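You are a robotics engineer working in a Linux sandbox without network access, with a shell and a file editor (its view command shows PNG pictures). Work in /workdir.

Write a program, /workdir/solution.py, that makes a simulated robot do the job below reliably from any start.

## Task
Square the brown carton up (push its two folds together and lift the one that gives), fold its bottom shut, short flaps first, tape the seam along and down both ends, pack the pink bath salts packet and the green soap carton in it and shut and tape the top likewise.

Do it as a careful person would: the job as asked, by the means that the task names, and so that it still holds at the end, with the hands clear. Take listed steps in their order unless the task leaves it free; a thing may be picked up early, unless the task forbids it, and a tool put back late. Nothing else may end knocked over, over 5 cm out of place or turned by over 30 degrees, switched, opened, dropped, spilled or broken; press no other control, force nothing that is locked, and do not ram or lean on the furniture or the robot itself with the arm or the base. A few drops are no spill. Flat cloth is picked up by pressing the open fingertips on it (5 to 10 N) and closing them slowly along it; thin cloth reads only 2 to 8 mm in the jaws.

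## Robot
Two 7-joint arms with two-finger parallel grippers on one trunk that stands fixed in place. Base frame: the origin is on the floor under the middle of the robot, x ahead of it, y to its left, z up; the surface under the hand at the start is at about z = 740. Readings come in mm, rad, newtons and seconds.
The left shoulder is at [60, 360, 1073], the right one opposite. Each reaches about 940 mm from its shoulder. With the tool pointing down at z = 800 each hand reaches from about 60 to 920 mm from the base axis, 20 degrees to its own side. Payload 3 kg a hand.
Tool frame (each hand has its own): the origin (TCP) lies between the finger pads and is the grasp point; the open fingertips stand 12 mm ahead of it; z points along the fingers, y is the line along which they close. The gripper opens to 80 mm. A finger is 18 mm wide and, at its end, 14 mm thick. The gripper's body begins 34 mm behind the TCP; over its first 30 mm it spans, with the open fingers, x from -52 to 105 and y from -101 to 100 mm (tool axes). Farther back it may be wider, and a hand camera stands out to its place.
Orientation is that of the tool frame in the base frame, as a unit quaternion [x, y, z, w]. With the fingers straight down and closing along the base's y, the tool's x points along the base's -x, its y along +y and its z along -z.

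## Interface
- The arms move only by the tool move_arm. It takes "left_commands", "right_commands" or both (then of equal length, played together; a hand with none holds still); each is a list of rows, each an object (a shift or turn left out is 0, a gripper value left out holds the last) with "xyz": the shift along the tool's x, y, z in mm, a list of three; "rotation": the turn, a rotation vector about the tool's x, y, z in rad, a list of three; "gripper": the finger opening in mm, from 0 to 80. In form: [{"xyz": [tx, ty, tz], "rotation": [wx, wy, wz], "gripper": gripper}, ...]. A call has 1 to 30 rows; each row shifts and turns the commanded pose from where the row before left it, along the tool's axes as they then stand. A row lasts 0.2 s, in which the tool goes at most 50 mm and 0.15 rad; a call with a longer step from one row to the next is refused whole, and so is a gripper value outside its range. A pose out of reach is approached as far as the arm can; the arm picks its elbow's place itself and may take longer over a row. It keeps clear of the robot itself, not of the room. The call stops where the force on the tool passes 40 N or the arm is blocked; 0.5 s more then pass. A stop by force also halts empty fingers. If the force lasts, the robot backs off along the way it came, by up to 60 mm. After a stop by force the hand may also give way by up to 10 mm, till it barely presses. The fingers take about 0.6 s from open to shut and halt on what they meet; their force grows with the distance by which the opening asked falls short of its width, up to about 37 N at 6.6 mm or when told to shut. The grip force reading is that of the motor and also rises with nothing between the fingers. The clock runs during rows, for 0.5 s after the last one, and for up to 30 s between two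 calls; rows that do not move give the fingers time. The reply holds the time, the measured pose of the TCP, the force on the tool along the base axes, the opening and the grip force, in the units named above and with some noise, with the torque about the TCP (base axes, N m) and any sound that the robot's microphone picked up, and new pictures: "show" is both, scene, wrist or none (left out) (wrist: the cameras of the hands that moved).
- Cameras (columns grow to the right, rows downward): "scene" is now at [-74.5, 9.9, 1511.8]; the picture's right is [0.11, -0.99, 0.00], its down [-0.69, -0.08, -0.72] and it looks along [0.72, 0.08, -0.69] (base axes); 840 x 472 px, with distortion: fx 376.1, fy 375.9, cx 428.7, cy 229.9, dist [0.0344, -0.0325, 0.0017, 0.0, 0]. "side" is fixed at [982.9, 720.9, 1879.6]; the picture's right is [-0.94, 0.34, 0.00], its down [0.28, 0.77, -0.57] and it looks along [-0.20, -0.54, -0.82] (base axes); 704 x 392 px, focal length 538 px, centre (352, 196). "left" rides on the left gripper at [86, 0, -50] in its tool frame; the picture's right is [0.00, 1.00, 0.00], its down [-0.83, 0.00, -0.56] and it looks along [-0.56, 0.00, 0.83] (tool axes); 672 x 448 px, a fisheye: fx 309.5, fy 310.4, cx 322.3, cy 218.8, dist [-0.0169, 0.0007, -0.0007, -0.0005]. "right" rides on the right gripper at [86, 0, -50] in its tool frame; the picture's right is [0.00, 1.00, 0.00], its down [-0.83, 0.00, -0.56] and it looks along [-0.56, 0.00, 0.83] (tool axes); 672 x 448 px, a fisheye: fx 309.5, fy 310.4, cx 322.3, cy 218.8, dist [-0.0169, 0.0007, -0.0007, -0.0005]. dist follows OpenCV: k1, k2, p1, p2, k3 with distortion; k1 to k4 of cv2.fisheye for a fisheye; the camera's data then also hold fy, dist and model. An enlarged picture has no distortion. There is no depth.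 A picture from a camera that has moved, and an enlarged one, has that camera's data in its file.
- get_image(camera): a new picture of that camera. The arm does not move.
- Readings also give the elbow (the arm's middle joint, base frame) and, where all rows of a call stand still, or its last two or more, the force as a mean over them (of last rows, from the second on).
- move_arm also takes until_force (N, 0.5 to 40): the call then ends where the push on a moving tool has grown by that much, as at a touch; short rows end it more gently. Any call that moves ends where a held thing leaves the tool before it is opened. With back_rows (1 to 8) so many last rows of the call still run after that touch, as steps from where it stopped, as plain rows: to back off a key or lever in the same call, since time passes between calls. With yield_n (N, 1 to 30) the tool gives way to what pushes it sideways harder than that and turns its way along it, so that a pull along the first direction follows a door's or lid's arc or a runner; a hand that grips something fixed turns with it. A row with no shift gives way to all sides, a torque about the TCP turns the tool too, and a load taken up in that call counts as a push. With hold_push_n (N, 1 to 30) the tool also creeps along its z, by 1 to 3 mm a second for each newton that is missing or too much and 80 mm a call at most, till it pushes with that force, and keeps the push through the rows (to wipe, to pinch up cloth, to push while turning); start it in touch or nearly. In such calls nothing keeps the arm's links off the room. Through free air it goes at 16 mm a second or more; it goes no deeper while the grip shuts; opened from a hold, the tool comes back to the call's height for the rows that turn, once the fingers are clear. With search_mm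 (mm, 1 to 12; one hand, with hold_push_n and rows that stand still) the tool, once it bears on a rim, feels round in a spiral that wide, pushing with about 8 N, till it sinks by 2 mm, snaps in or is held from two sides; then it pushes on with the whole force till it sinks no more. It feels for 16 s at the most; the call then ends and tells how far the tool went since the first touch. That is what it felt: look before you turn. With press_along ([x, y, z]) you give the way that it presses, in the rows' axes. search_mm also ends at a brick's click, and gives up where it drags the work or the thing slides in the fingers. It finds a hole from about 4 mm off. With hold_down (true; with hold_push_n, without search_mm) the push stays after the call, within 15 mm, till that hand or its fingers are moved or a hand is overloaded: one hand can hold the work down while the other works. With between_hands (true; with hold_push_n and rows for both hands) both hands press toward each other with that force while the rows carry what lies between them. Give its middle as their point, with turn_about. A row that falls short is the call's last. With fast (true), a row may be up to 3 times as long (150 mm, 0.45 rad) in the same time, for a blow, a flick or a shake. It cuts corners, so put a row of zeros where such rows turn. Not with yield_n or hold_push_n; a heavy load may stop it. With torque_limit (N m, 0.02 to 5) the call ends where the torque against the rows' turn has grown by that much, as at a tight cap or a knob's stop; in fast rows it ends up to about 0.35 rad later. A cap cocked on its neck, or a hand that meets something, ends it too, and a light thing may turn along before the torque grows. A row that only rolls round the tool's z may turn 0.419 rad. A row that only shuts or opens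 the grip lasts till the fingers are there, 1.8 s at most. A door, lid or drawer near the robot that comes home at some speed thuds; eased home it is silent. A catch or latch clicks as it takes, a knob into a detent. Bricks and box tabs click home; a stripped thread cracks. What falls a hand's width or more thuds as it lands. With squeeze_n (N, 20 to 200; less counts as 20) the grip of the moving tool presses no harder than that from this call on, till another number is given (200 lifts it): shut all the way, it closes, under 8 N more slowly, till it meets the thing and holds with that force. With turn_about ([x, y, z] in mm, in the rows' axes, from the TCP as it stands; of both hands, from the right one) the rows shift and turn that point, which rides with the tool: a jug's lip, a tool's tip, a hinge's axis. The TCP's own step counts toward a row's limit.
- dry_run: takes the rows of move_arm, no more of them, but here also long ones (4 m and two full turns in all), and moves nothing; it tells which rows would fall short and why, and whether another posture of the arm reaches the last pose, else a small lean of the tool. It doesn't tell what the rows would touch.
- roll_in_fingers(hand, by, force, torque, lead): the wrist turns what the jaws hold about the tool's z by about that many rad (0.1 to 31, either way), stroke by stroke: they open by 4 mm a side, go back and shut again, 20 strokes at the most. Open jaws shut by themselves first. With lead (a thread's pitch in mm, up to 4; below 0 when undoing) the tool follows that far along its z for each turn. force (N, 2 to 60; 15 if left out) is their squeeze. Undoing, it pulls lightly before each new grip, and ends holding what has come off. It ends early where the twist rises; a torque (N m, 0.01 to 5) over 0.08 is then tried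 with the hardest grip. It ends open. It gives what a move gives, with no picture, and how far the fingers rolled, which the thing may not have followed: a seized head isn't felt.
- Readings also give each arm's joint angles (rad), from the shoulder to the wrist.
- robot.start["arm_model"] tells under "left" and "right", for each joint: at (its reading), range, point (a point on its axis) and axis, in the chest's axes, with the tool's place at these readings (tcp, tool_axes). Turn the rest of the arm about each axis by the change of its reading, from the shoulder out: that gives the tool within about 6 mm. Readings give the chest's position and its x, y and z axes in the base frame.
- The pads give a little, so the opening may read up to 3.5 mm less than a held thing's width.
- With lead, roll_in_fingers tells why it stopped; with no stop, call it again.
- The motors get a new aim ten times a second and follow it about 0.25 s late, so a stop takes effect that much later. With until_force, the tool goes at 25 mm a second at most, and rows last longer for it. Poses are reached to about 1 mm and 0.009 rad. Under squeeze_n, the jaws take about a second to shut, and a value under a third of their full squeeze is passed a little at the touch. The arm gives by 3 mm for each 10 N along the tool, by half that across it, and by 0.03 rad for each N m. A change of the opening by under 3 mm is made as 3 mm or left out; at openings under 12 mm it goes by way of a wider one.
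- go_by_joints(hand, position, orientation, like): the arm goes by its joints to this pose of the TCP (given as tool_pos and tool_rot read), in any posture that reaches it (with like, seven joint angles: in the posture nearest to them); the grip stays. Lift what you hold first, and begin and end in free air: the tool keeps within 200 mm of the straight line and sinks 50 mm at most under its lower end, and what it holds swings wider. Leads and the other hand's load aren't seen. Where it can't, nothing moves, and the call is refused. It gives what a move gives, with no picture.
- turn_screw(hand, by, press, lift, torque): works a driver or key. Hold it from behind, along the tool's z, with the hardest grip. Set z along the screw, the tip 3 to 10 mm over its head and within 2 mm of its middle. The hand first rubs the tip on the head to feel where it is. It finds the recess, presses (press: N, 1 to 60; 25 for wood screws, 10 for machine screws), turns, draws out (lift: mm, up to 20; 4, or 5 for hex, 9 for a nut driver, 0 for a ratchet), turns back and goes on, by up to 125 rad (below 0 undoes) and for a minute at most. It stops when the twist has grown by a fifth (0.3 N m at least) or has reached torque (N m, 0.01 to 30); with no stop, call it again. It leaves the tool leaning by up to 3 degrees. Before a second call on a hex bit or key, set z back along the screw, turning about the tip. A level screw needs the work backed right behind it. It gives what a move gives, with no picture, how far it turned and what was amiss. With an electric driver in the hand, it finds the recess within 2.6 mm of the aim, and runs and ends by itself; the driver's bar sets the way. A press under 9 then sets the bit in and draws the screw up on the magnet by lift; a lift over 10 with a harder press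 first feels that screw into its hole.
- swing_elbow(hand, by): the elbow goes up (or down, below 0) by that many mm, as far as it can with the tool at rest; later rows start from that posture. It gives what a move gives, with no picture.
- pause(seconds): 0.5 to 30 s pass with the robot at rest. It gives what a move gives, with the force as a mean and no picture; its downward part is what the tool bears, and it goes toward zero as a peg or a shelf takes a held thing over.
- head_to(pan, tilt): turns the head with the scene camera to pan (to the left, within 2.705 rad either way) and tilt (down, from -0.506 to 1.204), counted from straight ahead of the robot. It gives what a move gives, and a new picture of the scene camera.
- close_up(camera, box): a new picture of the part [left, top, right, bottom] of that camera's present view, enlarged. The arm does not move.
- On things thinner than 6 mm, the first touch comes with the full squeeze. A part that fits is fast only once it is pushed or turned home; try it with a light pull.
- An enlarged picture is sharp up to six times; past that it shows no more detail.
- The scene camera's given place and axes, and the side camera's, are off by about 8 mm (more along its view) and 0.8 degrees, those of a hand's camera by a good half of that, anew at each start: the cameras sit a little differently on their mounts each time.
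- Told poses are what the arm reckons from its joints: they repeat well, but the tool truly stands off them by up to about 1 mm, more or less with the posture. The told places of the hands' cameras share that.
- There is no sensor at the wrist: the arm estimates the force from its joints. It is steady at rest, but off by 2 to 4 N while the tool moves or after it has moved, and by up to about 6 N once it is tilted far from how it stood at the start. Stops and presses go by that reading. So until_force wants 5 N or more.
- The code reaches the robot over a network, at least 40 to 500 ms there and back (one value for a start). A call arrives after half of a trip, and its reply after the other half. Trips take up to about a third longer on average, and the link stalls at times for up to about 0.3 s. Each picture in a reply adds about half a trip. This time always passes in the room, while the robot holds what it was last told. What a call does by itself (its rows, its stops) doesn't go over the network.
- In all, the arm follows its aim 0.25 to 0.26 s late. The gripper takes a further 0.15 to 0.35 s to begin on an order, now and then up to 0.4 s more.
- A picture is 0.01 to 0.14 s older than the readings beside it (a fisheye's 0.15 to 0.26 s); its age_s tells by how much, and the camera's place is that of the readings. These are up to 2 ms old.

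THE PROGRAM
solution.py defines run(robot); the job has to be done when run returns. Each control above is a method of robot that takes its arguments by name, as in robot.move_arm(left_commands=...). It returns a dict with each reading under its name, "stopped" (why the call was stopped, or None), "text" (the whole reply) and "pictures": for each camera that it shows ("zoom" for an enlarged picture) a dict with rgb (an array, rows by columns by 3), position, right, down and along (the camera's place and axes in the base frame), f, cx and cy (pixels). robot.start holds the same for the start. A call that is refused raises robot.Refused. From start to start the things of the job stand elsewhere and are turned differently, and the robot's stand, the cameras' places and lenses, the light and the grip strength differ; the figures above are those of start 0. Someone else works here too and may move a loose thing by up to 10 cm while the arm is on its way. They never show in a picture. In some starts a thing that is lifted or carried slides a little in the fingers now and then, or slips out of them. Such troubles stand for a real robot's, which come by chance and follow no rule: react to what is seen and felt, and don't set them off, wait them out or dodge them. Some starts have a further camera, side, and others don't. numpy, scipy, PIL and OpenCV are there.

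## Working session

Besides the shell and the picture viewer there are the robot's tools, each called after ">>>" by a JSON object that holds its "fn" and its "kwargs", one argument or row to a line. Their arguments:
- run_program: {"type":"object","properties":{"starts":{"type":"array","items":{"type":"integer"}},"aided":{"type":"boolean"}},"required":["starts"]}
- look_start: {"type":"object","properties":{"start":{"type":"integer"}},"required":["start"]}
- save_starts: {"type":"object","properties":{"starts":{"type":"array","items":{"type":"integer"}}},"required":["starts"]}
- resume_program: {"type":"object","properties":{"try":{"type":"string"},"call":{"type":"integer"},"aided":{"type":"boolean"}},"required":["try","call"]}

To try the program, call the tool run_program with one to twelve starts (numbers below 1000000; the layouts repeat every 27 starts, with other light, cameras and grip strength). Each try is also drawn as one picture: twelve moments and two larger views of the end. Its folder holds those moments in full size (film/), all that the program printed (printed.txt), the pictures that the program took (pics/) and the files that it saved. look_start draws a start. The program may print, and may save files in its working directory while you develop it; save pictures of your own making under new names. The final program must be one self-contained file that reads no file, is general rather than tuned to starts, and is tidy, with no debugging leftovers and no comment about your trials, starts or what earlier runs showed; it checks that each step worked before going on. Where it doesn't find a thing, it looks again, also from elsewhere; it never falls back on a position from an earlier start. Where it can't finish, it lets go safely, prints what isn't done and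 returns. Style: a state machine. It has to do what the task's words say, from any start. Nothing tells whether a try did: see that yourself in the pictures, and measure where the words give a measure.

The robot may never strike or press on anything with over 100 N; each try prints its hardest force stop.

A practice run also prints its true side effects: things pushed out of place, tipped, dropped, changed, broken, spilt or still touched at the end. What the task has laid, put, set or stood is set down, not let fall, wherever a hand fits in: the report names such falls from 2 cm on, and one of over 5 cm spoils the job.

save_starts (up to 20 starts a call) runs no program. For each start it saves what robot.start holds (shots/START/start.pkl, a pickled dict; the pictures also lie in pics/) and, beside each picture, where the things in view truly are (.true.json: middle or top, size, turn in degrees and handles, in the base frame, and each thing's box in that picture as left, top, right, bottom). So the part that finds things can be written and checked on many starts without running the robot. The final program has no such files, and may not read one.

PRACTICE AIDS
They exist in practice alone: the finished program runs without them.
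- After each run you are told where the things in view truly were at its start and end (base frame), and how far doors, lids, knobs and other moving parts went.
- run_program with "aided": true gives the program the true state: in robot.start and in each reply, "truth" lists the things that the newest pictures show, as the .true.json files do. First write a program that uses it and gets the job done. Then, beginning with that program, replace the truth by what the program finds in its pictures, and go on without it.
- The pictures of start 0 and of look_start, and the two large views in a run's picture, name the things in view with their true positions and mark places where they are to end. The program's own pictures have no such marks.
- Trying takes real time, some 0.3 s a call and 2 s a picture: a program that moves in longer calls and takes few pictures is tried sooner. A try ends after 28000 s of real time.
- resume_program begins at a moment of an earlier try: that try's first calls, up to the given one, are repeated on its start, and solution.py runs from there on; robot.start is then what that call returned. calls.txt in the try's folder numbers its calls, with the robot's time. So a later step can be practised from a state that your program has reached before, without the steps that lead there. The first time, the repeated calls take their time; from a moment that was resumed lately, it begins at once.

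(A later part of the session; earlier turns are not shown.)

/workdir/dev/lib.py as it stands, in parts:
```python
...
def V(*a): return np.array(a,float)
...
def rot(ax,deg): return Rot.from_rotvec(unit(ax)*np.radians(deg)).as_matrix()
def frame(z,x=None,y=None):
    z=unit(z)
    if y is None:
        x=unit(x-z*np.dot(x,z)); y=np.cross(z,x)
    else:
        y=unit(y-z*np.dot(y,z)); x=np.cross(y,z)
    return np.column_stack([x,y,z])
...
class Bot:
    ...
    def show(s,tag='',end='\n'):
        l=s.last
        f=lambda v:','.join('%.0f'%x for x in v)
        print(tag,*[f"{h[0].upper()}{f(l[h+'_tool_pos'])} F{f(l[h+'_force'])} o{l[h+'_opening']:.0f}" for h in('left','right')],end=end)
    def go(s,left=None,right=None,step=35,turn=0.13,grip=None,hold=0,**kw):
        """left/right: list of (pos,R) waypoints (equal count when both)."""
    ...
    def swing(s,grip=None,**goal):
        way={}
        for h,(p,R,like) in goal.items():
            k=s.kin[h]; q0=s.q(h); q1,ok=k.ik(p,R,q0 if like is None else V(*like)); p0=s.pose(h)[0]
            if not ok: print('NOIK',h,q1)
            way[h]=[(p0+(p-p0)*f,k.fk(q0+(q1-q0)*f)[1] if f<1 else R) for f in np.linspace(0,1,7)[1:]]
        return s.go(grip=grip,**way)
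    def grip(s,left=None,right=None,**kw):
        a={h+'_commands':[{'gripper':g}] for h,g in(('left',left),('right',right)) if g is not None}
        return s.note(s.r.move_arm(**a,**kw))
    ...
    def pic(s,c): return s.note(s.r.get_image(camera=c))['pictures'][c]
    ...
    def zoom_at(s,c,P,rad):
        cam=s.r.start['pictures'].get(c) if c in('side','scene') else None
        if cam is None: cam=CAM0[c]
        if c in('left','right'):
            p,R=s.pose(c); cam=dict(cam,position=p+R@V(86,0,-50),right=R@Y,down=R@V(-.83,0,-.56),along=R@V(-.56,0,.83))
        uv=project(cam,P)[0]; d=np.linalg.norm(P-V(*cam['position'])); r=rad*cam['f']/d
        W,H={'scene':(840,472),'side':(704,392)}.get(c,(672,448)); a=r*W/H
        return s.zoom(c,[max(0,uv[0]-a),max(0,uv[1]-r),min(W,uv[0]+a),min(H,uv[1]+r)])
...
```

View /tmp/m.png

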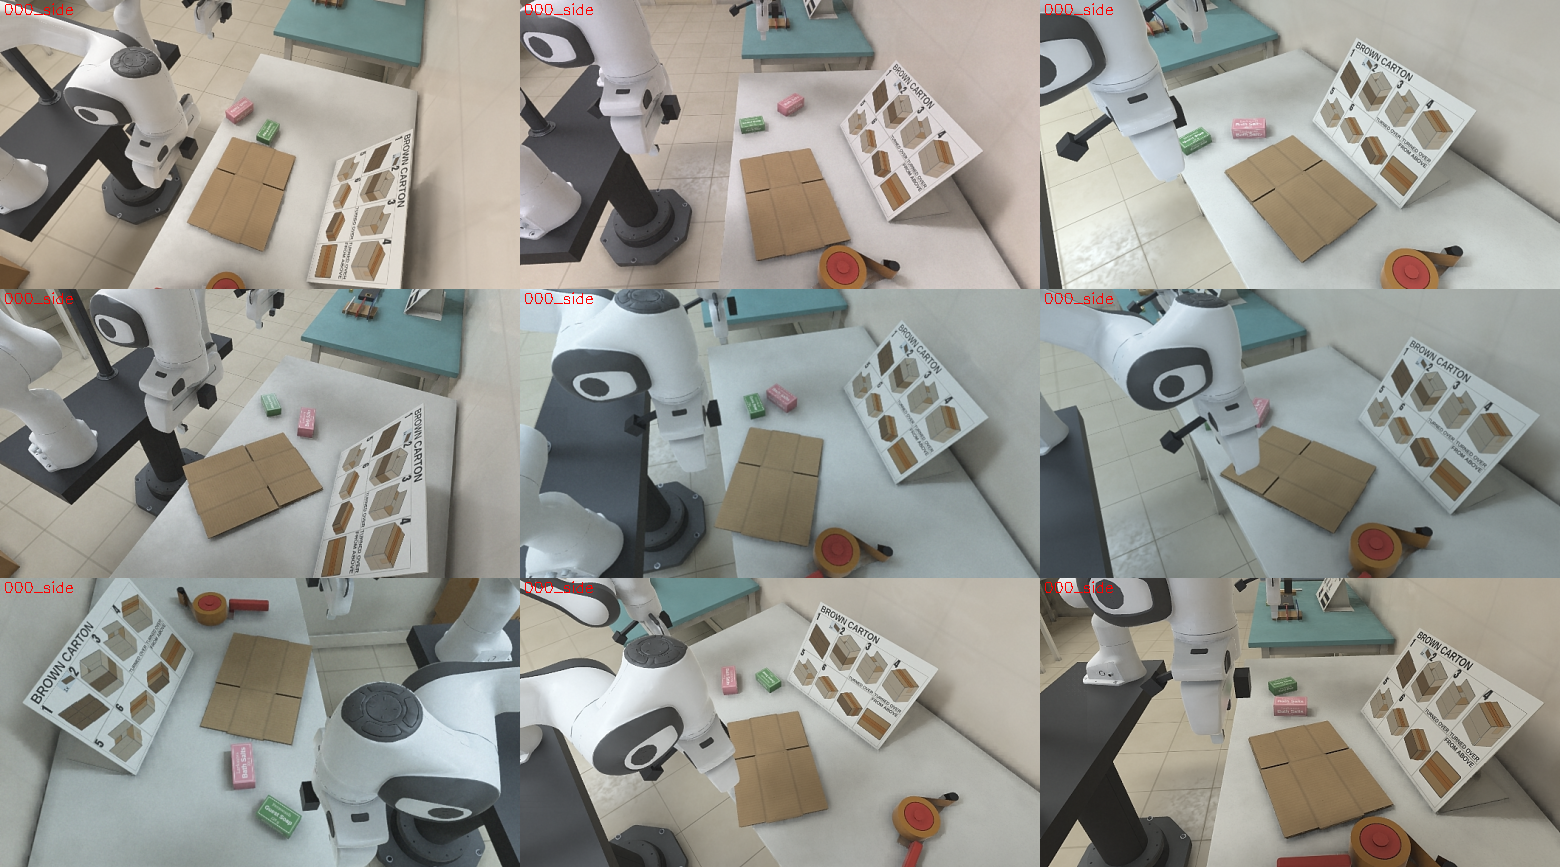

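```bash
cd /workdir && ls && cat dev/lib.py && cat dev/kin.py && cat dev/mk.sh
```

```text
__pycache__
dev
pics
runs
shots
solution.py
start0
import numpy as np, cv2, pickle
from scipy.spatial.transform import Rotation as Rot
np.set_printoptions(precision=1, suppress=True, linewidth=170)
X,Y,Z=np.eye(3)
def V(*a): return np.array(a,float)
def unit(v): v=np.asarray(v,float); return v/np.linalg.norm(v)
def rot(ax,deg): return Rot.from_rotvec(unit(ax)*np.radians(deg)).as_matrix()
def frame(z,x=None,y=None):
    z=unit(z)
    if y is None:
        x=unit(x-z*np.dot(x,z)); y=np.cross(z,x)
    else:
        y=unit(y-z*np.dot(y,z)); x=np.cross(y,z)
    return np.column_stack([x,y,z])
DOWN=frame(-Z,y=Y)
class Bot:
    def __init__(s,robot):
        s.r=robot; s.last=dict(robot.start); s.truth={}; s.n=0; s.note(robot.start)
        s.kin={h:Kin(m,V(0,0,1073)) for h,m in robot.start.get('arm_model',MODEL).items()}
        for k in('scene','side'):
            if k in robot.start.get('pictures',{}): CAM0[k]={a:v for a,v in robot.start['pictures'][k].items() if a!='rgb'}
    def note(s,r):
        if 'left_tool_pos' in r: s.last=r
        if r.get('pictures'):
            s.n+=1
            for t in r.get('truth',[]) or []: s.truth[t['name']]=dict(t,n=s.n)
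        return r
    def pose(s,h): return V(*s.last[h+'_tool_pos']), Rot.from_quat(s.last[h+'_tool_rot']).as_matrix()
    def force(s,h): return V(*s.last[h+'_force'])
    def q(s,h): return V(*s.last[h+'_joint angles'])
    def show(s,tag='',end='\n'):
        l=s.last
        f=lambda v:','.join('%.0f'%x for x in v)
        print(tag,*[f"{h[0].upper()}{f(l[h+'_tool_pos'])} F{f(l[h+'_force'])} o{l[h+'_opening']:.0f}" for h in('left','right')],end=end)
    def go(s,left=None,right=None,step=35,turn=0.13,grip=None,hold=0,**kw):
        """left/right: list of (pos,R) waypoints (equal count when both)."""
        way={h:([w] if isinstance(w,tuple) else list(w)) for h,w in(('left',left),('right',right)) if w is not None}
        cur={h:s.pose(h) for h in way}; rows={h:[] for h in way}
        for i in range(max(len(w) for w in way.values())):
            seg={}
            for h in way:
                p,R=way[h][min(i,len(way[h])-1)]
                p=cur[h][0] if p is None else p; R=cur[h][1] if R is None else R
                seg[h]=(p-cur[h][0],Rot.from_matrix(cur[h][1].T@R).as_rotvec())
            n=max(1,max(int(np.ceil(max(np.linalg.norm(d)/step,np.linalg.norm(w)/turn)-1e-6)) for d,w in seg.values()))
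            for h,(d,w) in seg.items():
                p,R=cur[h]; dR=Rot.from_rotvec(w/n).as_matrix()
                for k in range(n):
                    rows[h].append({'xyz':(R.T@d/n).tolist(),'rotation':(w/n).tolist()}); R=R@dR
                cur[h]=(p+d,R)
        for h in way:
            rows[h]+=[{'xyz':[0,0,0]} for _ in range(hold)]
            if grip and h in grip: rows[h][0]['gripper']=grip[h]
        N=len(next(iter(rows.values()))); show=kw.pop('show',None)
        k=int(np.ceil(N/30)); c=int(np.ceil(N/k))
        for i in range(0,N,c):
            a={h+'_commands':rows[h][i:i+c] for h in way}
            if show and i+c>=N: a['show']=show
            r=s.note(s.r.move_arm(**a,**kw))
            if r['stopped']: print('STOP',r['stopped'][11:70]); break
        else:
            for h in way:
                p,R=s.pose(h); e=np.linalg.norm(p-cur[h][0]); a=Rot.from_matrix(R.T@cur[h][1]).magnitude()
                if e>15 or a>0.12: print('SHORT',h,'%.0f %.2f'%(e,a),s.q(h),[l for l in r['text'].split('\n') if ':' not in l[:24]][:2])
        return r
    def swing(s,grip=None,**goal):
        way={}
        for h,(p,R,like) in goal.items():
            k=s.kin[h]; q0=s.q(h); q1,ok=k.ik(p,R,q0 if like is None else V(*like)); p0=s.pose(h)[0]
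            if not ok: print('NOIK',h,q1)
            way[h]=[(p0+(p-p0)*f,k.fk(q0+(q1-q0)*f)[1] if f<1 else R) for f in np.linspace(0,1,7)[1:]]
        return s.go(grip=grip,**way)
    def grip(s,left=None,right=None,**kw):
        a={h+'_commands':[{'gripper':g}] for h,g in(('left',left),('right',right)) if g is not None}
        return s.note(s.r.move_arm(**a,**kw))
    def joints(s,h,p,R,like=None):
        a=dict(hand=h,position=list(map(float,p)),orientation=Rot.from_matrix(R).as_quat().tolist())
        if like is not None: a['like']=list(map(float,like))
        return s.note(s.r.go_by_joints(**a))
    def pic(s,c): return s.note(s.r.get_image(camera=c))['pictures'][c]
    def zoom(s,c,box): return s.note(s.r.close_up(camera=c,box=[int(b) for b in box]))['pictures']['zoom']
    def zoom_at(s,c,P,rad):
        cam=s.r.start['pictures'].get(c) if c in('side','scene') else None
        if cam is None: cam=CAM0[c]
        if c in('left','right'):
            p,R=s.pose(c); cam=dict(cam,position=p+R@V(86,0,-50),right=R@Y,down=R@V(-.83,0,-.56),along=R@V(-.56,0,.83))
        uv=project(cam,P)[0]; d=np.linalg.norm(P-V(*cam['position'])); r=rad*cam['f']/d
        W,H={'scene':(840,472),'side':(704,392)}.get(c,(672,448)); a=r*W/H
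        return s.zoom(c,[max(0,uv[0]-a),max(0,uv[1]-r),min(W,uv[0]+a),min(H,uv[1]+r)])
    def state(s,tag=''):
        T=s.truth; f=lambda v:','.join('%.0f'%x for x in v)
        g=lambda n:('%.0f'%T['brown carton '+n]['now']+('' if T['brown carton '+n].get('n')==s.n else '?')) if 'brown carton '+n in T else '-'
        c=T.get('brown carton'); i=T.get('brown carton inside')
        print(tag,'C',c and f"{f(c['centre'])} y{c['yaw']:.0f} t{c['tilt']}{'' if c.get('n')==s.n else '?'}",'in',i and f(i['top']),'wall',g('left wall'),g('back wall'),*[e[0]+':'+' '.join(g(f'{k} {e} flap') for k in('left','right','front','back')) for e in('bottom','top')])
CAM0={'scene':{"position": [-74.5, 9.9, 1511.8], "right": [0.1096, -0.994, 0.0], "down": [-0.6854, -0.0755, -0.7243], "along": [0.7199, 0.0794, -0.6895], "f": 376.1, "cx": 428.7, "cy": 229.9},
'side':{"position": [982.9, 720.9, 1879.6], "right": [-0.9386, 0.345, 0.0], "down": [0.2827, 0.7692, -0.5731], "along": [-0.1977, -0.5379, -0.8195], "f": 538.5, "cx": 352.0, "cy": 196.0}}
CAM0['left']=CAM0['right']={"f": 309.5, "cx": 322.3, "cy": 218.8, "fy": 310.4, "dist": [-0.0169, 0.0007, -0.0007, -0.0005], "model": "fisheye"}
def project(cam,P):
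    P=np.atleast_2d(P); M=np.array([cam['right'],cam['down'],cam['along']],float)
    c=(P-np.array(cam['position'],float))@M.T
    if cam.get('model')=='fisheye':
        r=np.hypot(c[:,0],c[:,1])+1e-9; th=np.arctan2(r,c[:,2]); k=cam['dist']
        td=th*(1+k[0]*th**2+k[1]*th**4+k[2]*th**6+k[3]*th**8); x,y=c[:,0]*td/r,c[:,1]*td/r
    else:
        x,y=c[:,0]/c[:,2],c[:,1]/c[:,2]
        if cam.get('dist') is not None:
            k1,k2,p1,p2,k3=cam['dist']; r2=x*x+y*y; g=1+k1*r2+k2*r2**2+k3*r2**3
            x,y=x*g+2*p1*x*y+p2*(r2+2*x*x),y*g+p1*(r2+2*y*y)+2*p2*x*y
    return np.column_stack([cam['cx']+cam['f']*x,cam['cy']+cam.get('fy',cam['f'])*y])
def square(b,A,ex,top=80,dbg=None):
    eu=np.cross(Z,ex)
    def hands(th,tilt_extra,press):
        a=np.radians(th); 
        psi=np.degrees(np.arctan2(150*np.sin(a),210+150*np.cos(a)))
        t=min(psi+tilt_extra,27); Q=rot(eu,-t); tr=np.radians(t)
        RL=Q@frame(-Z,x=-ex); RR=Q@frame(-Z,x=ex)
        h=0.5+3*np.cos(tr)+15*np.sin(tr)
        xl=0 if th<15 else min(max((h-4)/np.tan(a)-4/np.sin(a),-4),2)
        pl=A+ex*(xl+press/2)+Z*h-RL@V(-9,0,9)
        c=A+Z*4+rot(eu,-tilt_extra)@(ex*(210+150*np.cos(a))+Z*150*np.sin(a))
        pr=c+Q@ex*(3*np.sin(a)-press/2)-RR@V(-9,0,4)
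        return (pl,RL),(pr,RR)
    (pl,RL),(pr,RR)=hands(2,-0.8,-24); pr[2]=753
    b.go(left=[(pl+Z*150,RL),(pl+Z*20,RL)],right=[(pr+Z*150,RR),(pr+Z*20,RR)],grip={'left':50,'right':50})
    b.go(left=(pl,RL),right=(pr,RR),step=8,hold=2)
    b.go(left=(pl+ex*18,RL),right=(pr-ex*18,RR),step=4,hold=2); b.show('touch')
    for th,te,pr in ((2,4,8),(2,5,8),(8,4,8),(20,2,4),(40,1,2),(60,1,0),(top,1,0)):
        l,r=hands(th,te,pr); b.go(left=l,right=r,step=8,turn=0.04,hold=2)
        if dbg: dbg(th)
    l,r=hands(30,1,-10);l2,r2=hands(55,1,0)
    b.go(left=[(None,None),(None,None)],right=[r2,r],step=10)
    b.go(left=(b.pose('left')[0]-ex*20+Z*30,None),right=(b.pose('right')[0]+ex*30+Z*30,None),step=10)
MODEL={'left': {'at': [0.22201, 0.28571, 0.1131, 1.82788, -0.03718, 1.03027, 0.35011], 'range': [[-2.86234, 2.86234], [-1.72788, 1.72788], [-2.86234, 2.86234], [0.10472, 3.03687], [-2.86234, 2.86234], [-0.57596, 3.12414], [-3.64774, 2.07694]], 'point': [[60.0, 360.0, 0.0], [60.0, 360.0, 0.0], [146.9, 340.4, 303.2], [221.6, 314.0, 280.1], [571.8, 189.5, 153.1], [571.8, 189.5, 153.1], [654.4, 159.4, 46.1]], 'axis': [[0.0, 0.0, -1.0], [0.2202, 0.9755, 0.0], [-0.275, 0.0621, -0.9594], [0.3244, 0.9454, -0.0318], [-0.8054, 0.2937, 0.5148], [0.3426, 0.9395, 0.0001], [0.0002, -0.0002, 1.0]], 'slides': [False, False, False, False, False, False, False], 'tcp': [654.4, 159.4, -53.9], 'tool_axes': [[-1.0, -0.0003, 0.0002], [-0.0003, 1.0, 0.0002], [-0.0002, 0.0002, -1.0]]}, 'right': {'at': [0.08011, 0.06859, -0.00576, 2.07101, 0.00105, 1.0013, 0.0747], 'range': [[-2.86234, 2.86234], [-1.72788, 1.72788], [-2.86234, 2.86234], [0.10472, 3.03687], [-2.86234, 2.86234], [-0.57596, 3.12414], [-3.64774, 2.07694]], 'point': [[60.0, -360.0, 0.0], [60.0, -360.0, 0.0], [81.6, -358.3, 315.3], [163.7, -352.2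, 309.6], [530.6, -324.9, 172.3], [530.6, -324.9, 172.3], [618.4, -318.3, 65.3]], 'axis': [[0.0, 0.0, 1.0], [-0.0801, 0.9968, 0.0], [0.0683, 0.0055, 0.9977], [-0.0743, 0.9972, -0.0004], [0.8402, 0.0624, -0.5387], [-0.0737, 0.9973, 0.0005], [0.0006, 0.0006, -1.0]], 'slides': [False, False, False, False, False, False, False], 'tcp': [618.5, -318.2, -34.7], 'tool_axes': [[-1.0, 0.0008, -0.0006], [0.0008, 1.0, 0.0006], [0.0006, 0.0006, -1.0]]}}
def carton(b):
    """centre of the tube and its long axis, from the truth (standing)."""
    T=b.truth; l=V(*T['brown carton left wall']['centre']); r=V(*T['brown carton right wall']['centre'])
    return (l+r)/2, unit((r-l)*V(1,1,0))
def flap_pose(hinge,inward,R,al,r,corners,gap=0):
    a=np.radians(al); n=-inward*np.cos(a)+Z*np.sin(a); d=inward*np.sin(a)+Z*np.cos(a)
    c=np.array([R@k for k in corners]); h=c@n; w=np.exp(-(h-h.min())/1.5); m=(w@c)/w.sum()
    return hinge+d*(r-m@d)+n*(3.5+gap-h.min()),R
class Kin:
    def __init__(s,model,chest):
        s.at=V(*model['at']); s.lo,s.hi=np.array(model['range']).T
        s.pt=np.array(model['point'])+chest; s.ax=np.array([unit(a) for a in model['axis']])
        s.tcp=V(*model['tcp'])+chest; s.R0=Rot.from_matrix(np.array(model['tool_axes']).T).as_matrix()
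    def fk(s,q):
        R=np.eye(3); t=np.zeros(3); P=[];A=[]
        for Q,p,a in zip(Rot.from_rotvec(s.ax*(q-s.at)[:,None]).as_matrix(),s.pt,s.ax):
            P.append(R@p+t); A.append(R@a); t=t+R@(p-Q@p); R=R@Q
        return R@s.tcp+t,R@s.R0,np.array(P),np.array(A)
    def ik(s,p,R,q0,it=60,rest=None):
        q=np.array(q0,float)
        for i in range(it):
            pp,RR,P,A=s.fk(q)
            e=np.r_[(p-pp)/300,Rot.from_matrix(R@RR.T).as_rotvec()]
            if np.linalg.norm(e)<1e-3 and i>=8: break
            J=np.vstack([np.cross(A,pp-P).T/300,A.T])
            Ji=J.T@np.linalg.inv(J@J.T+1e-3*np.eye(6))
            g=0.02*(1/(q-s.lo+0.05)**2-1/(s.hi-q+0.05)**2)
            if rest is not None: g=g+0.2*(rest-q)
            d=Ji@e+(np.eye(7)-np.linalg.pinv(J)@J)@np.clip(g,-.2,.2)*(i<it-10)
            q=np.clip(q+d*min(1,0.4/np.abs(d).max()),s.lo+0.02,s.hi-0.02)
        return q,np.linalg.norm(e)<5e-3
    def margin(s,q): return np.minimum(q-s.lo,s.hi-q).min()
#!/bin/bash
# usage: mk.sh exp.py [more]
cd /workdir/dev; cat lib.py "$@" > /workdir/solution.py; python3 -m py_compile /workdir/solution.py
```

```bash
cd /workdir && ls dev runs && cat dev/e5.py dev/e6.py dev/e8.py && cat dev/off.py
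```

```text
dev:
e1.py
e2.py
e3.py
e4.py
e5.py
e6.py
e7.py
e8.py
kin.py
lib.py
mk.sh
mont.py
off.py

runs:
003_start0
004_start3
005_start3
006_start3
007_start2
008_start2
009_start2
010_start2
011_start2
012_start2
013_start2
014_start2
015_start2
016_start2
def run(robot):
    b=Bot(robot); b.note(robot.pause(seconds=0.5)); b.pic('scene')
    CAM0['scene']={a:v for a,v in b.pic('scene').items() if a!='rgb'}
    ex=-Y; eu=X; C=V(704,-183,740)
    def st(k):
        b.show(k,''); b.zoom_at('scene',C+ex*20+Z*130,190); b.state()
    pl,RL=b.pose('left'); pr,RR=b.pose('right')
    cl=pl+RL@V(-9,0,9); cr=pr+RR@V(-9,0,5)
    for d in (5,15,25,35,45,55,45,30,15,5):
        a=np.radians(d)
        l=cl+ex*(210*(1-np.cos(a))+4)+Z*210*np.sin(a)
        R1=rot(eu,-min(d,20))@RL; R2=rot(eu,0.7*d)@RR
        b.go(left=(l-R1@V(-9,0,9),R1),right=(cr-R2@V(-9,0,5),R2),step=8,turn=0.04,hold=2); st(d)
        if b.last['stopped']: break
def run(robot):
    b=Bot(robot); b.note(robot.pause(seconds=0.5))
    CAM0['scene']={a:v for a,v in b.pic('scene').items() if a!='rgb'}
    t=b.truth['brown carton']; C=V(*t['centre']); C[2]=740; ex=rot(Z,t['yaw'])@X; eu=np.cross(Z,ex)
    def st(k,P=None):
        b.show(k,''); b.zoom_at('scene',(C if P is None else P)+Z*130,190); b.state()
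    b.go(left=(b.pose('left')[0]-ex*30+Z*20,None),right=(b.pose('right')[0]+ex*40+Z*20,None),step=10)
    M=C+Z*122
    def hands(M,ex,a,half):
        Q=rot(-ex,a)
        return (M-ex*(half+12),Q@frame(ex,x=Z)),(M+ex*(half+12),Q@frame(-ex,x=Z))
    l,r=hands(M,ex,-20,109+30)
    b.go(left=(l[0]+Z*140-ex*60,None),right=(r[0]+Z*140+ex*60,None),grip={'left':40,'right':40})
    b.swing(left=(l[0]+Z*130-ex*30,l[1],[0.1,0.9,0.3,1.7,1.8,1.2,0.2]),right=(r[0]+Z*130+ex*30,r[1],[-0.2,0.8,0,1.9,1.4,1.7,0.2]))
    b.go(left=l,right=r,hold=2); b.show('near')
    l,r=hands(M,ex,-20,109-4); b.go(left=l,right=r,step=5,hold=2); st('squeeze')
    M2=V(660,-200,740+125.5); ex2=-Y
    way=[hands(M+Z*70,ex,-20,105)]+[hands(M+Z*70+(M2-M)*V(1,1,0)*f,ex2,-20+90*f,105) for f in(.25,.5,.75,1)]
    b.go(left=[w[0] for w in way],right=[w[1] for w in way],step=20,hold=2); st('turned')
    M2[0]+=0
    l,r=hands(M2+Z*1,ex2,70,105); b.go(left=l,right=r,step=10,hold=2); st('down')
    print(b.q('left'),b.q('right'))
    l,r=hands(M2+Z*1,ex2,70,140); b.go(left=l,right=r,step=10,hold=2); 
    l,r=hands(M2+Z*200,ex2,0,160); b.go(left=l,right=r); st('free')
def run(robot):
    b=Bot(robot); b.note(robot.pause(seconds=0.5))
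    CAM0['scene']={a:v for a,v in b.pic('scene').items() if a!='rgb'}
    C=V(616,-199.5,916.5); ex=rot(Z,-89)@X; ew=np.cross(Z,ex)
    def st(k):
        b.show(k,''); b.zoom_at('scene',C,170); b.state()
    def P(i,z,pitch=78,op=80):
        o={}
        for h,s in(('left',1),('right',-1)):
            inw=ex*s; R=frame(inw*np.cos(np.radians(pitch))-Z*np.sin(np.radians(pitch)),x=-ew)
            k=V(0,op/2*np.sign((R@Y)@inw),12)
            o[h]=(C-inw*105-ew*12+inw*i+Z*z-R@k,R)
        return o
    def path(pts,**kw):
        w=[P(*a) for a in pts]; b.go(left=[x['left'] for x in w],right=[x['right'] for x in w],step=6,hold=2,**kw)
    b.go(**P(0,70,50,0),grip={'left':80,'right':80})
    path([(30,40)]); 
    path([(30,0),(27,-20)]); st('a')
    robot.pause(seconds=15)
    path([(30,0),(30,35)]); st('after 15s')
    path([(30,0),(27,-20),(22,-28)]); st('b')
    path([(15,-32)]); st('c')
    path([(27,-20),(30,0),(30,35)]); st('back')
    robot.pause(seconds=15); st('15s')
import pickle
exec(open('/workdir/dev/lib.py').read()); exec(open('/workdir/dev/kin.py').read())
S=pickle.load(open('/workdir/shots/2/start.pkl','rb'))
K={h:Kin(S['arm_model'][h],V(0,0,1073)) for h in('left','right')}
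def sols(h,p,R,n=30):
    k=K[h]; rng=np.random.default_rng(0); out=[]
    for i in range(n):
        q0=k.at if i==0 else np.clip(k.at+rng.normal(size=7)*V(.6,.4,.6,.3,1.5,.7,1.5),k.lo,k.hi)
        q,ok=k.ik(p,R,q0)
        if ok and all(np.abs(q-o).max()>0.6 for o in out): out.append(q)
    return out
def rep(h,p,R,n=12):
    for q in sols(h,p,R,n): print(h,np.round(q,2).tolist(),'m %.2f'%K[h].margin(q),'elbow',K[h].fk(q)[2][3],'wrist',K[h].fk(q)[2][4])
```

View /workdir/start0/pics/000_scene.png

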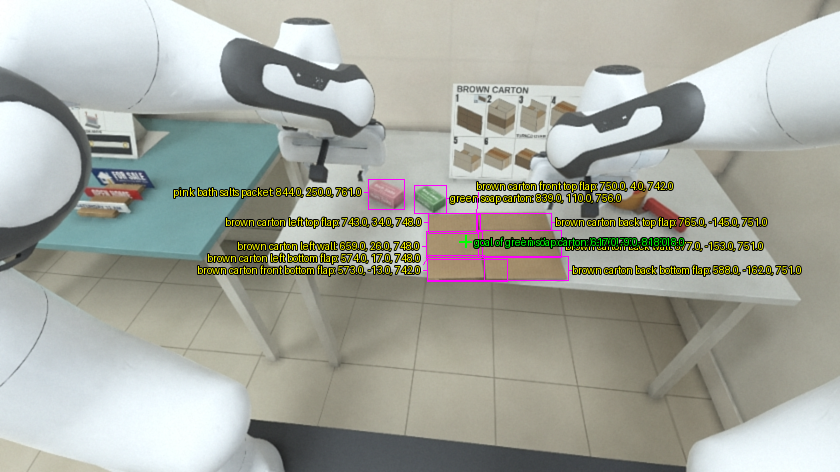

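```bash
cd /workdir && python3 -c "
import json
d=json.load(open('shots/2/pics/000_side.true.json'))
for t in (d if isinstance(d,list) else d.get('things',d)): print({k:v for k,v in t.items() if k!='box'})
" | cut -c1-330; cat runs/016_start2/calls.txt | tail -5 | cut -c1-200; ls runs/016_start2/film
```

```text
{'name': 'brown carton', 'centre': [705.0, -175.0, 742.0], 'size': [210.0, 101.0, 4.0], 'yaw': -90.0, 'tilt': 0, 'foot_top_z': [740.0, 743.0]}
{'name': 'pink bath salts packet', 'centre': [881.0, 32.0, 761.0], 'size': [105.0, 52.0, 42.0], 'yaw': -58.0, 'tilt': 0, 'foot_top_z': [740.0, 782.0]}
{'name': 'brown carton inside', 'top': [660.0, -175.0, 818.0], 'size': [198.0, 138.0], 'yaw': -90.0}
{'name': 'green soap carton', 'centre': [578.0, 64.0, 756.0], 'size': [90.0, 54.0, 32.0], 'yaw': 20.0, 'tilt': 0, 'foot_top_z': [740.0, 772.0]}
{'name': 'brown carton back bottom flap', 'centre': [616.0, -325.0, 751.0], 'handles': [[586.0, -359.0, 751.0]], 'moves': 'turns', 'axis': [0.0, -1.0, 0.0], 'pivot': [654.0, -325.0, 751.0], 'now': 0.0, 'shut_open': [90.0, 0.0]}
{'name': 'brown carton right bottom flap', 'centre': [620.0, -355.0, 744.0], 'handles': [[590.0, -331.0, 744.0]], 'moves': 'turns', 'axis': [0.0, 1.0, -0.03], 'pivot': [658.0, -355.0, 744.0], 'now': -0.0, 'shut_open': [90.0, 0.0]}
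{'name': 'brown carton back wall', 'centre': [705.0, -325.0, 751.0], 'moves': 'turns', 'axis': [-1.0, 0.0, 0.0], 'pivot': [705.0, -430.0, 749.0], 'now': 178.0, 'shut_open': [90.0, 0.0]}
{'name': 'brown carton front bottom flap', 'centre': [616.0, -175.0, 742.0], 'handles': [[586.0, -141.0, 742.0]], 'moves': 'turns', 'axis': [0.0, 1.0, 0.0], 'pivot': [654.0, -175.0, 742.0], 'now': 0.0, 'shut_open': [90.0, 0.0]}
{'name': 'brown carton back top flap', 'centre': [794.0, -325.0, 751.0], 'handles': [[824.0, -325.0, 751.0]], 'moves': 'turns', 'axis': [0.0, 1.0, 0.0], 'pivot': [756.0, -325.0, 751.0], 'now': 0.0, 'shut_open': [90.0, 0.0]}
{'name': 'brown carton left bottom flap', 'centre': [620.0, -145.0, 748.0], 'handles': [[590.0, -169.0, 749.0]], 'moves': 'turns', 'axis': [0.0, -1.0, 0.03], 'pivot': [658.0, -145.0, 748.0], 'now': 0.0, 'shut_open': [90.0, 0.0]}
{'name': 'brown carton left wall', 'centre': [705.0, -145.0, 748.0], 'moves': 'turns', 'axis': [-1.0, 0.0, 0.0], 'pivot': [705.0, -220.0, 749.0], 'now': 2.0, 'shut_open': [90.0, 0.0]}
{'name': 'brown carton front top flap', 'centre': [794.0, -175.0, 742.0], 'handles': [[824.0, -175.0, 742.0]], 'moves': 'turns', 'axis': [0.0, -1.0, 0.0], 'pivot': [756.0, -175.0, 742.0], 'now': 0.0, 'shut_open': [90.0, 0.0]}
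{'name': 'brown carton left top flap', 'centre': [790.0, -145.0, 748.0], 'handles': [[820.0, -145.0, 748.0]], 'moves': 'turns', 'axis': [0.0, 1.0, -0.03], 'pivot': [752.0, -145.0, 748.0], 'now': 0.0, 'shut_open': [90.0, 0.0]}
{'name': 'red tape gun', 'centre': [744.0, -586.0, 769.0], 'size': [307.0, 125.0, 58.0], 'yaw': 10.0, 'tilt': 0, 'foot_top_z': [740.0, 798.0], 'handles': [[655.0, -619.0, 769.0]]}
82 155.8 s close_up
83 159.8 s move_arm
84 160.2 s close_up
85 176.1 s pause
86 176.5 s close_up
00_85s.png
01_94s.png
02_100s.png
03_107s.png
04_115s.png
05_121s.png
06_122s.png
07_130s.png
08_146s.png
09_154s.png
10_176s.png
11_177s.png
```

View /workdir/runs/016_start2/film.png

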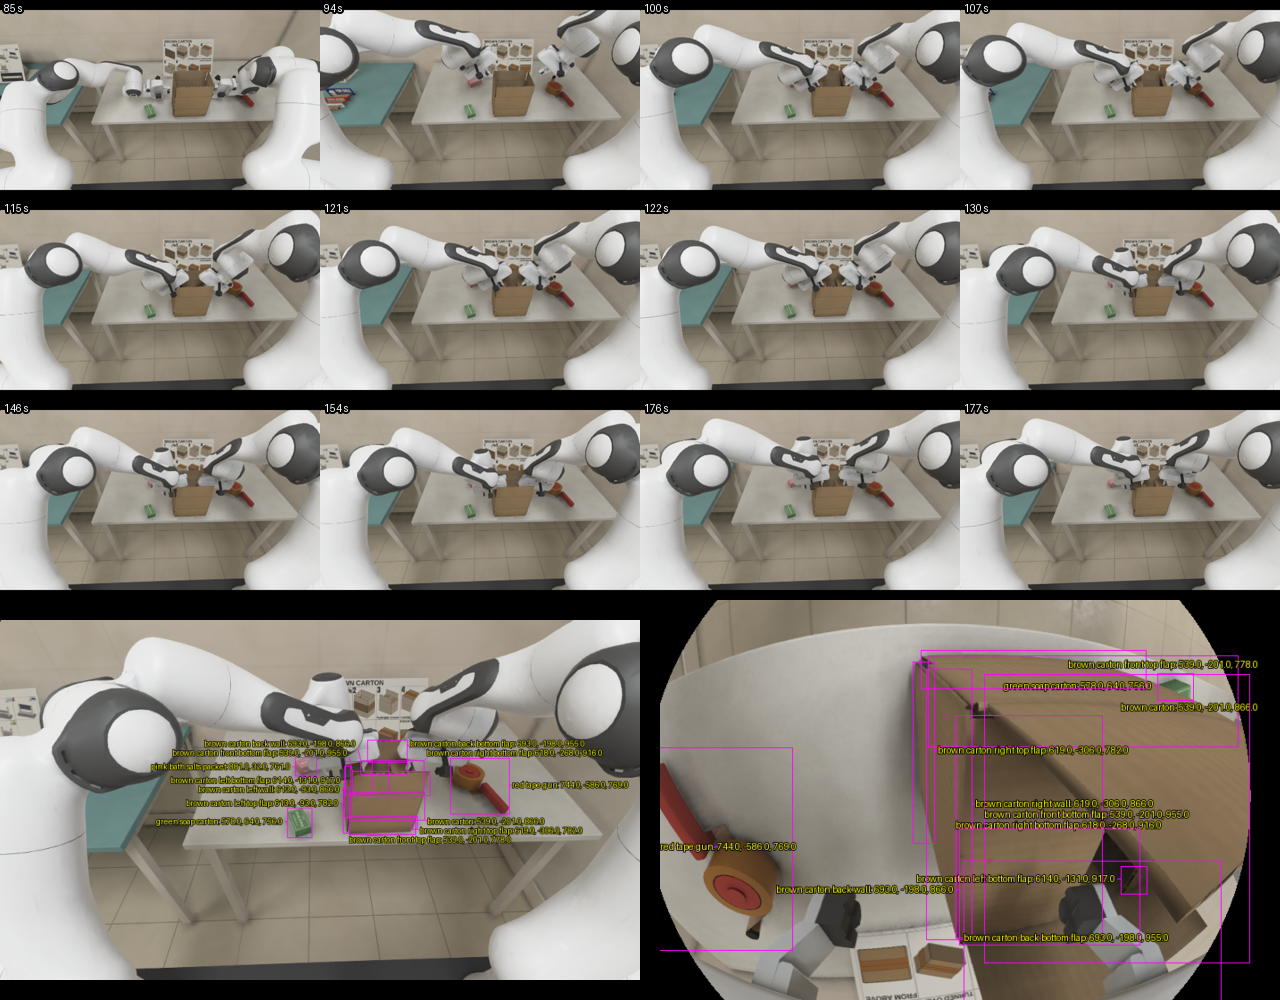

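```bash
cd /workdir && cat > dev/e9.py <<'EOF'
def run(robot):
    b=Bot(robot)
    t=b.truth['red tape gun']; G=V(*t['centre']); gx=rot(Z,t['yaw'])@X; gy=np.cross(Z,gx)
    p=G-45*gx-16.5*gy; R=frame(-Z,x=-gx)
    b.go(left=(V(450,350,1100),None),right=(p+Z*130,R),grip={'right':50})
    b.go(right=(p,R),step=20,hold=2); b.pic('right')
    b.grip(right=0); b.show('grip'); print(b.last['right_grip_force'])
    b.go(right=(p+Z*200,R),hold=3,show='both'); b.show('lift'); print(b.truth['red tape gun'],b.last['right_wrist_torque'])
    ROL=V(-186,-34.5,0)
    def pose(c,e):
        a=np.radians(e); gx=X*np.cos(a)-Z*np.sin(a); R=frame(Y,x=-gx)
        return c-R@ROL,R
    c=V(760,-500,752)
    b.swing(right=(*pose(c+Z*120,60),[-0.2,0.8,0,1.9,1.4,1.7,0.2]))
    def st(k,c):
        b.show(k,''); print(b.last['right_wrist_torque'],b.last['right_opening'],[l for l in b.last['text'].split('\n') if ':' not in l[:24] or 'sound' in l][:3]); b.zoom_at('scene',c,90); b.zoom_at('side',c,90)
    b.go(right=pose(c+Z*15,60),hold=3); st('above',c); print(b.truth['red tape gun'])
    for z in (0,-4,-8):
        b.go(right=pose(c+Z*z,60),step=4,hold=3); b.show(z)
    st('press',c)
    for i in range(1,5):
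        b.go(right=pose(c-Z*6-X*30*i,60),step=10,hold=3); st(i,c-X*30*i)
    print(b.truth['red tape gun']); print(list(b.truth))
EOF
dev/mk.sh kin.py e9.py
```

```text
(no output)
```

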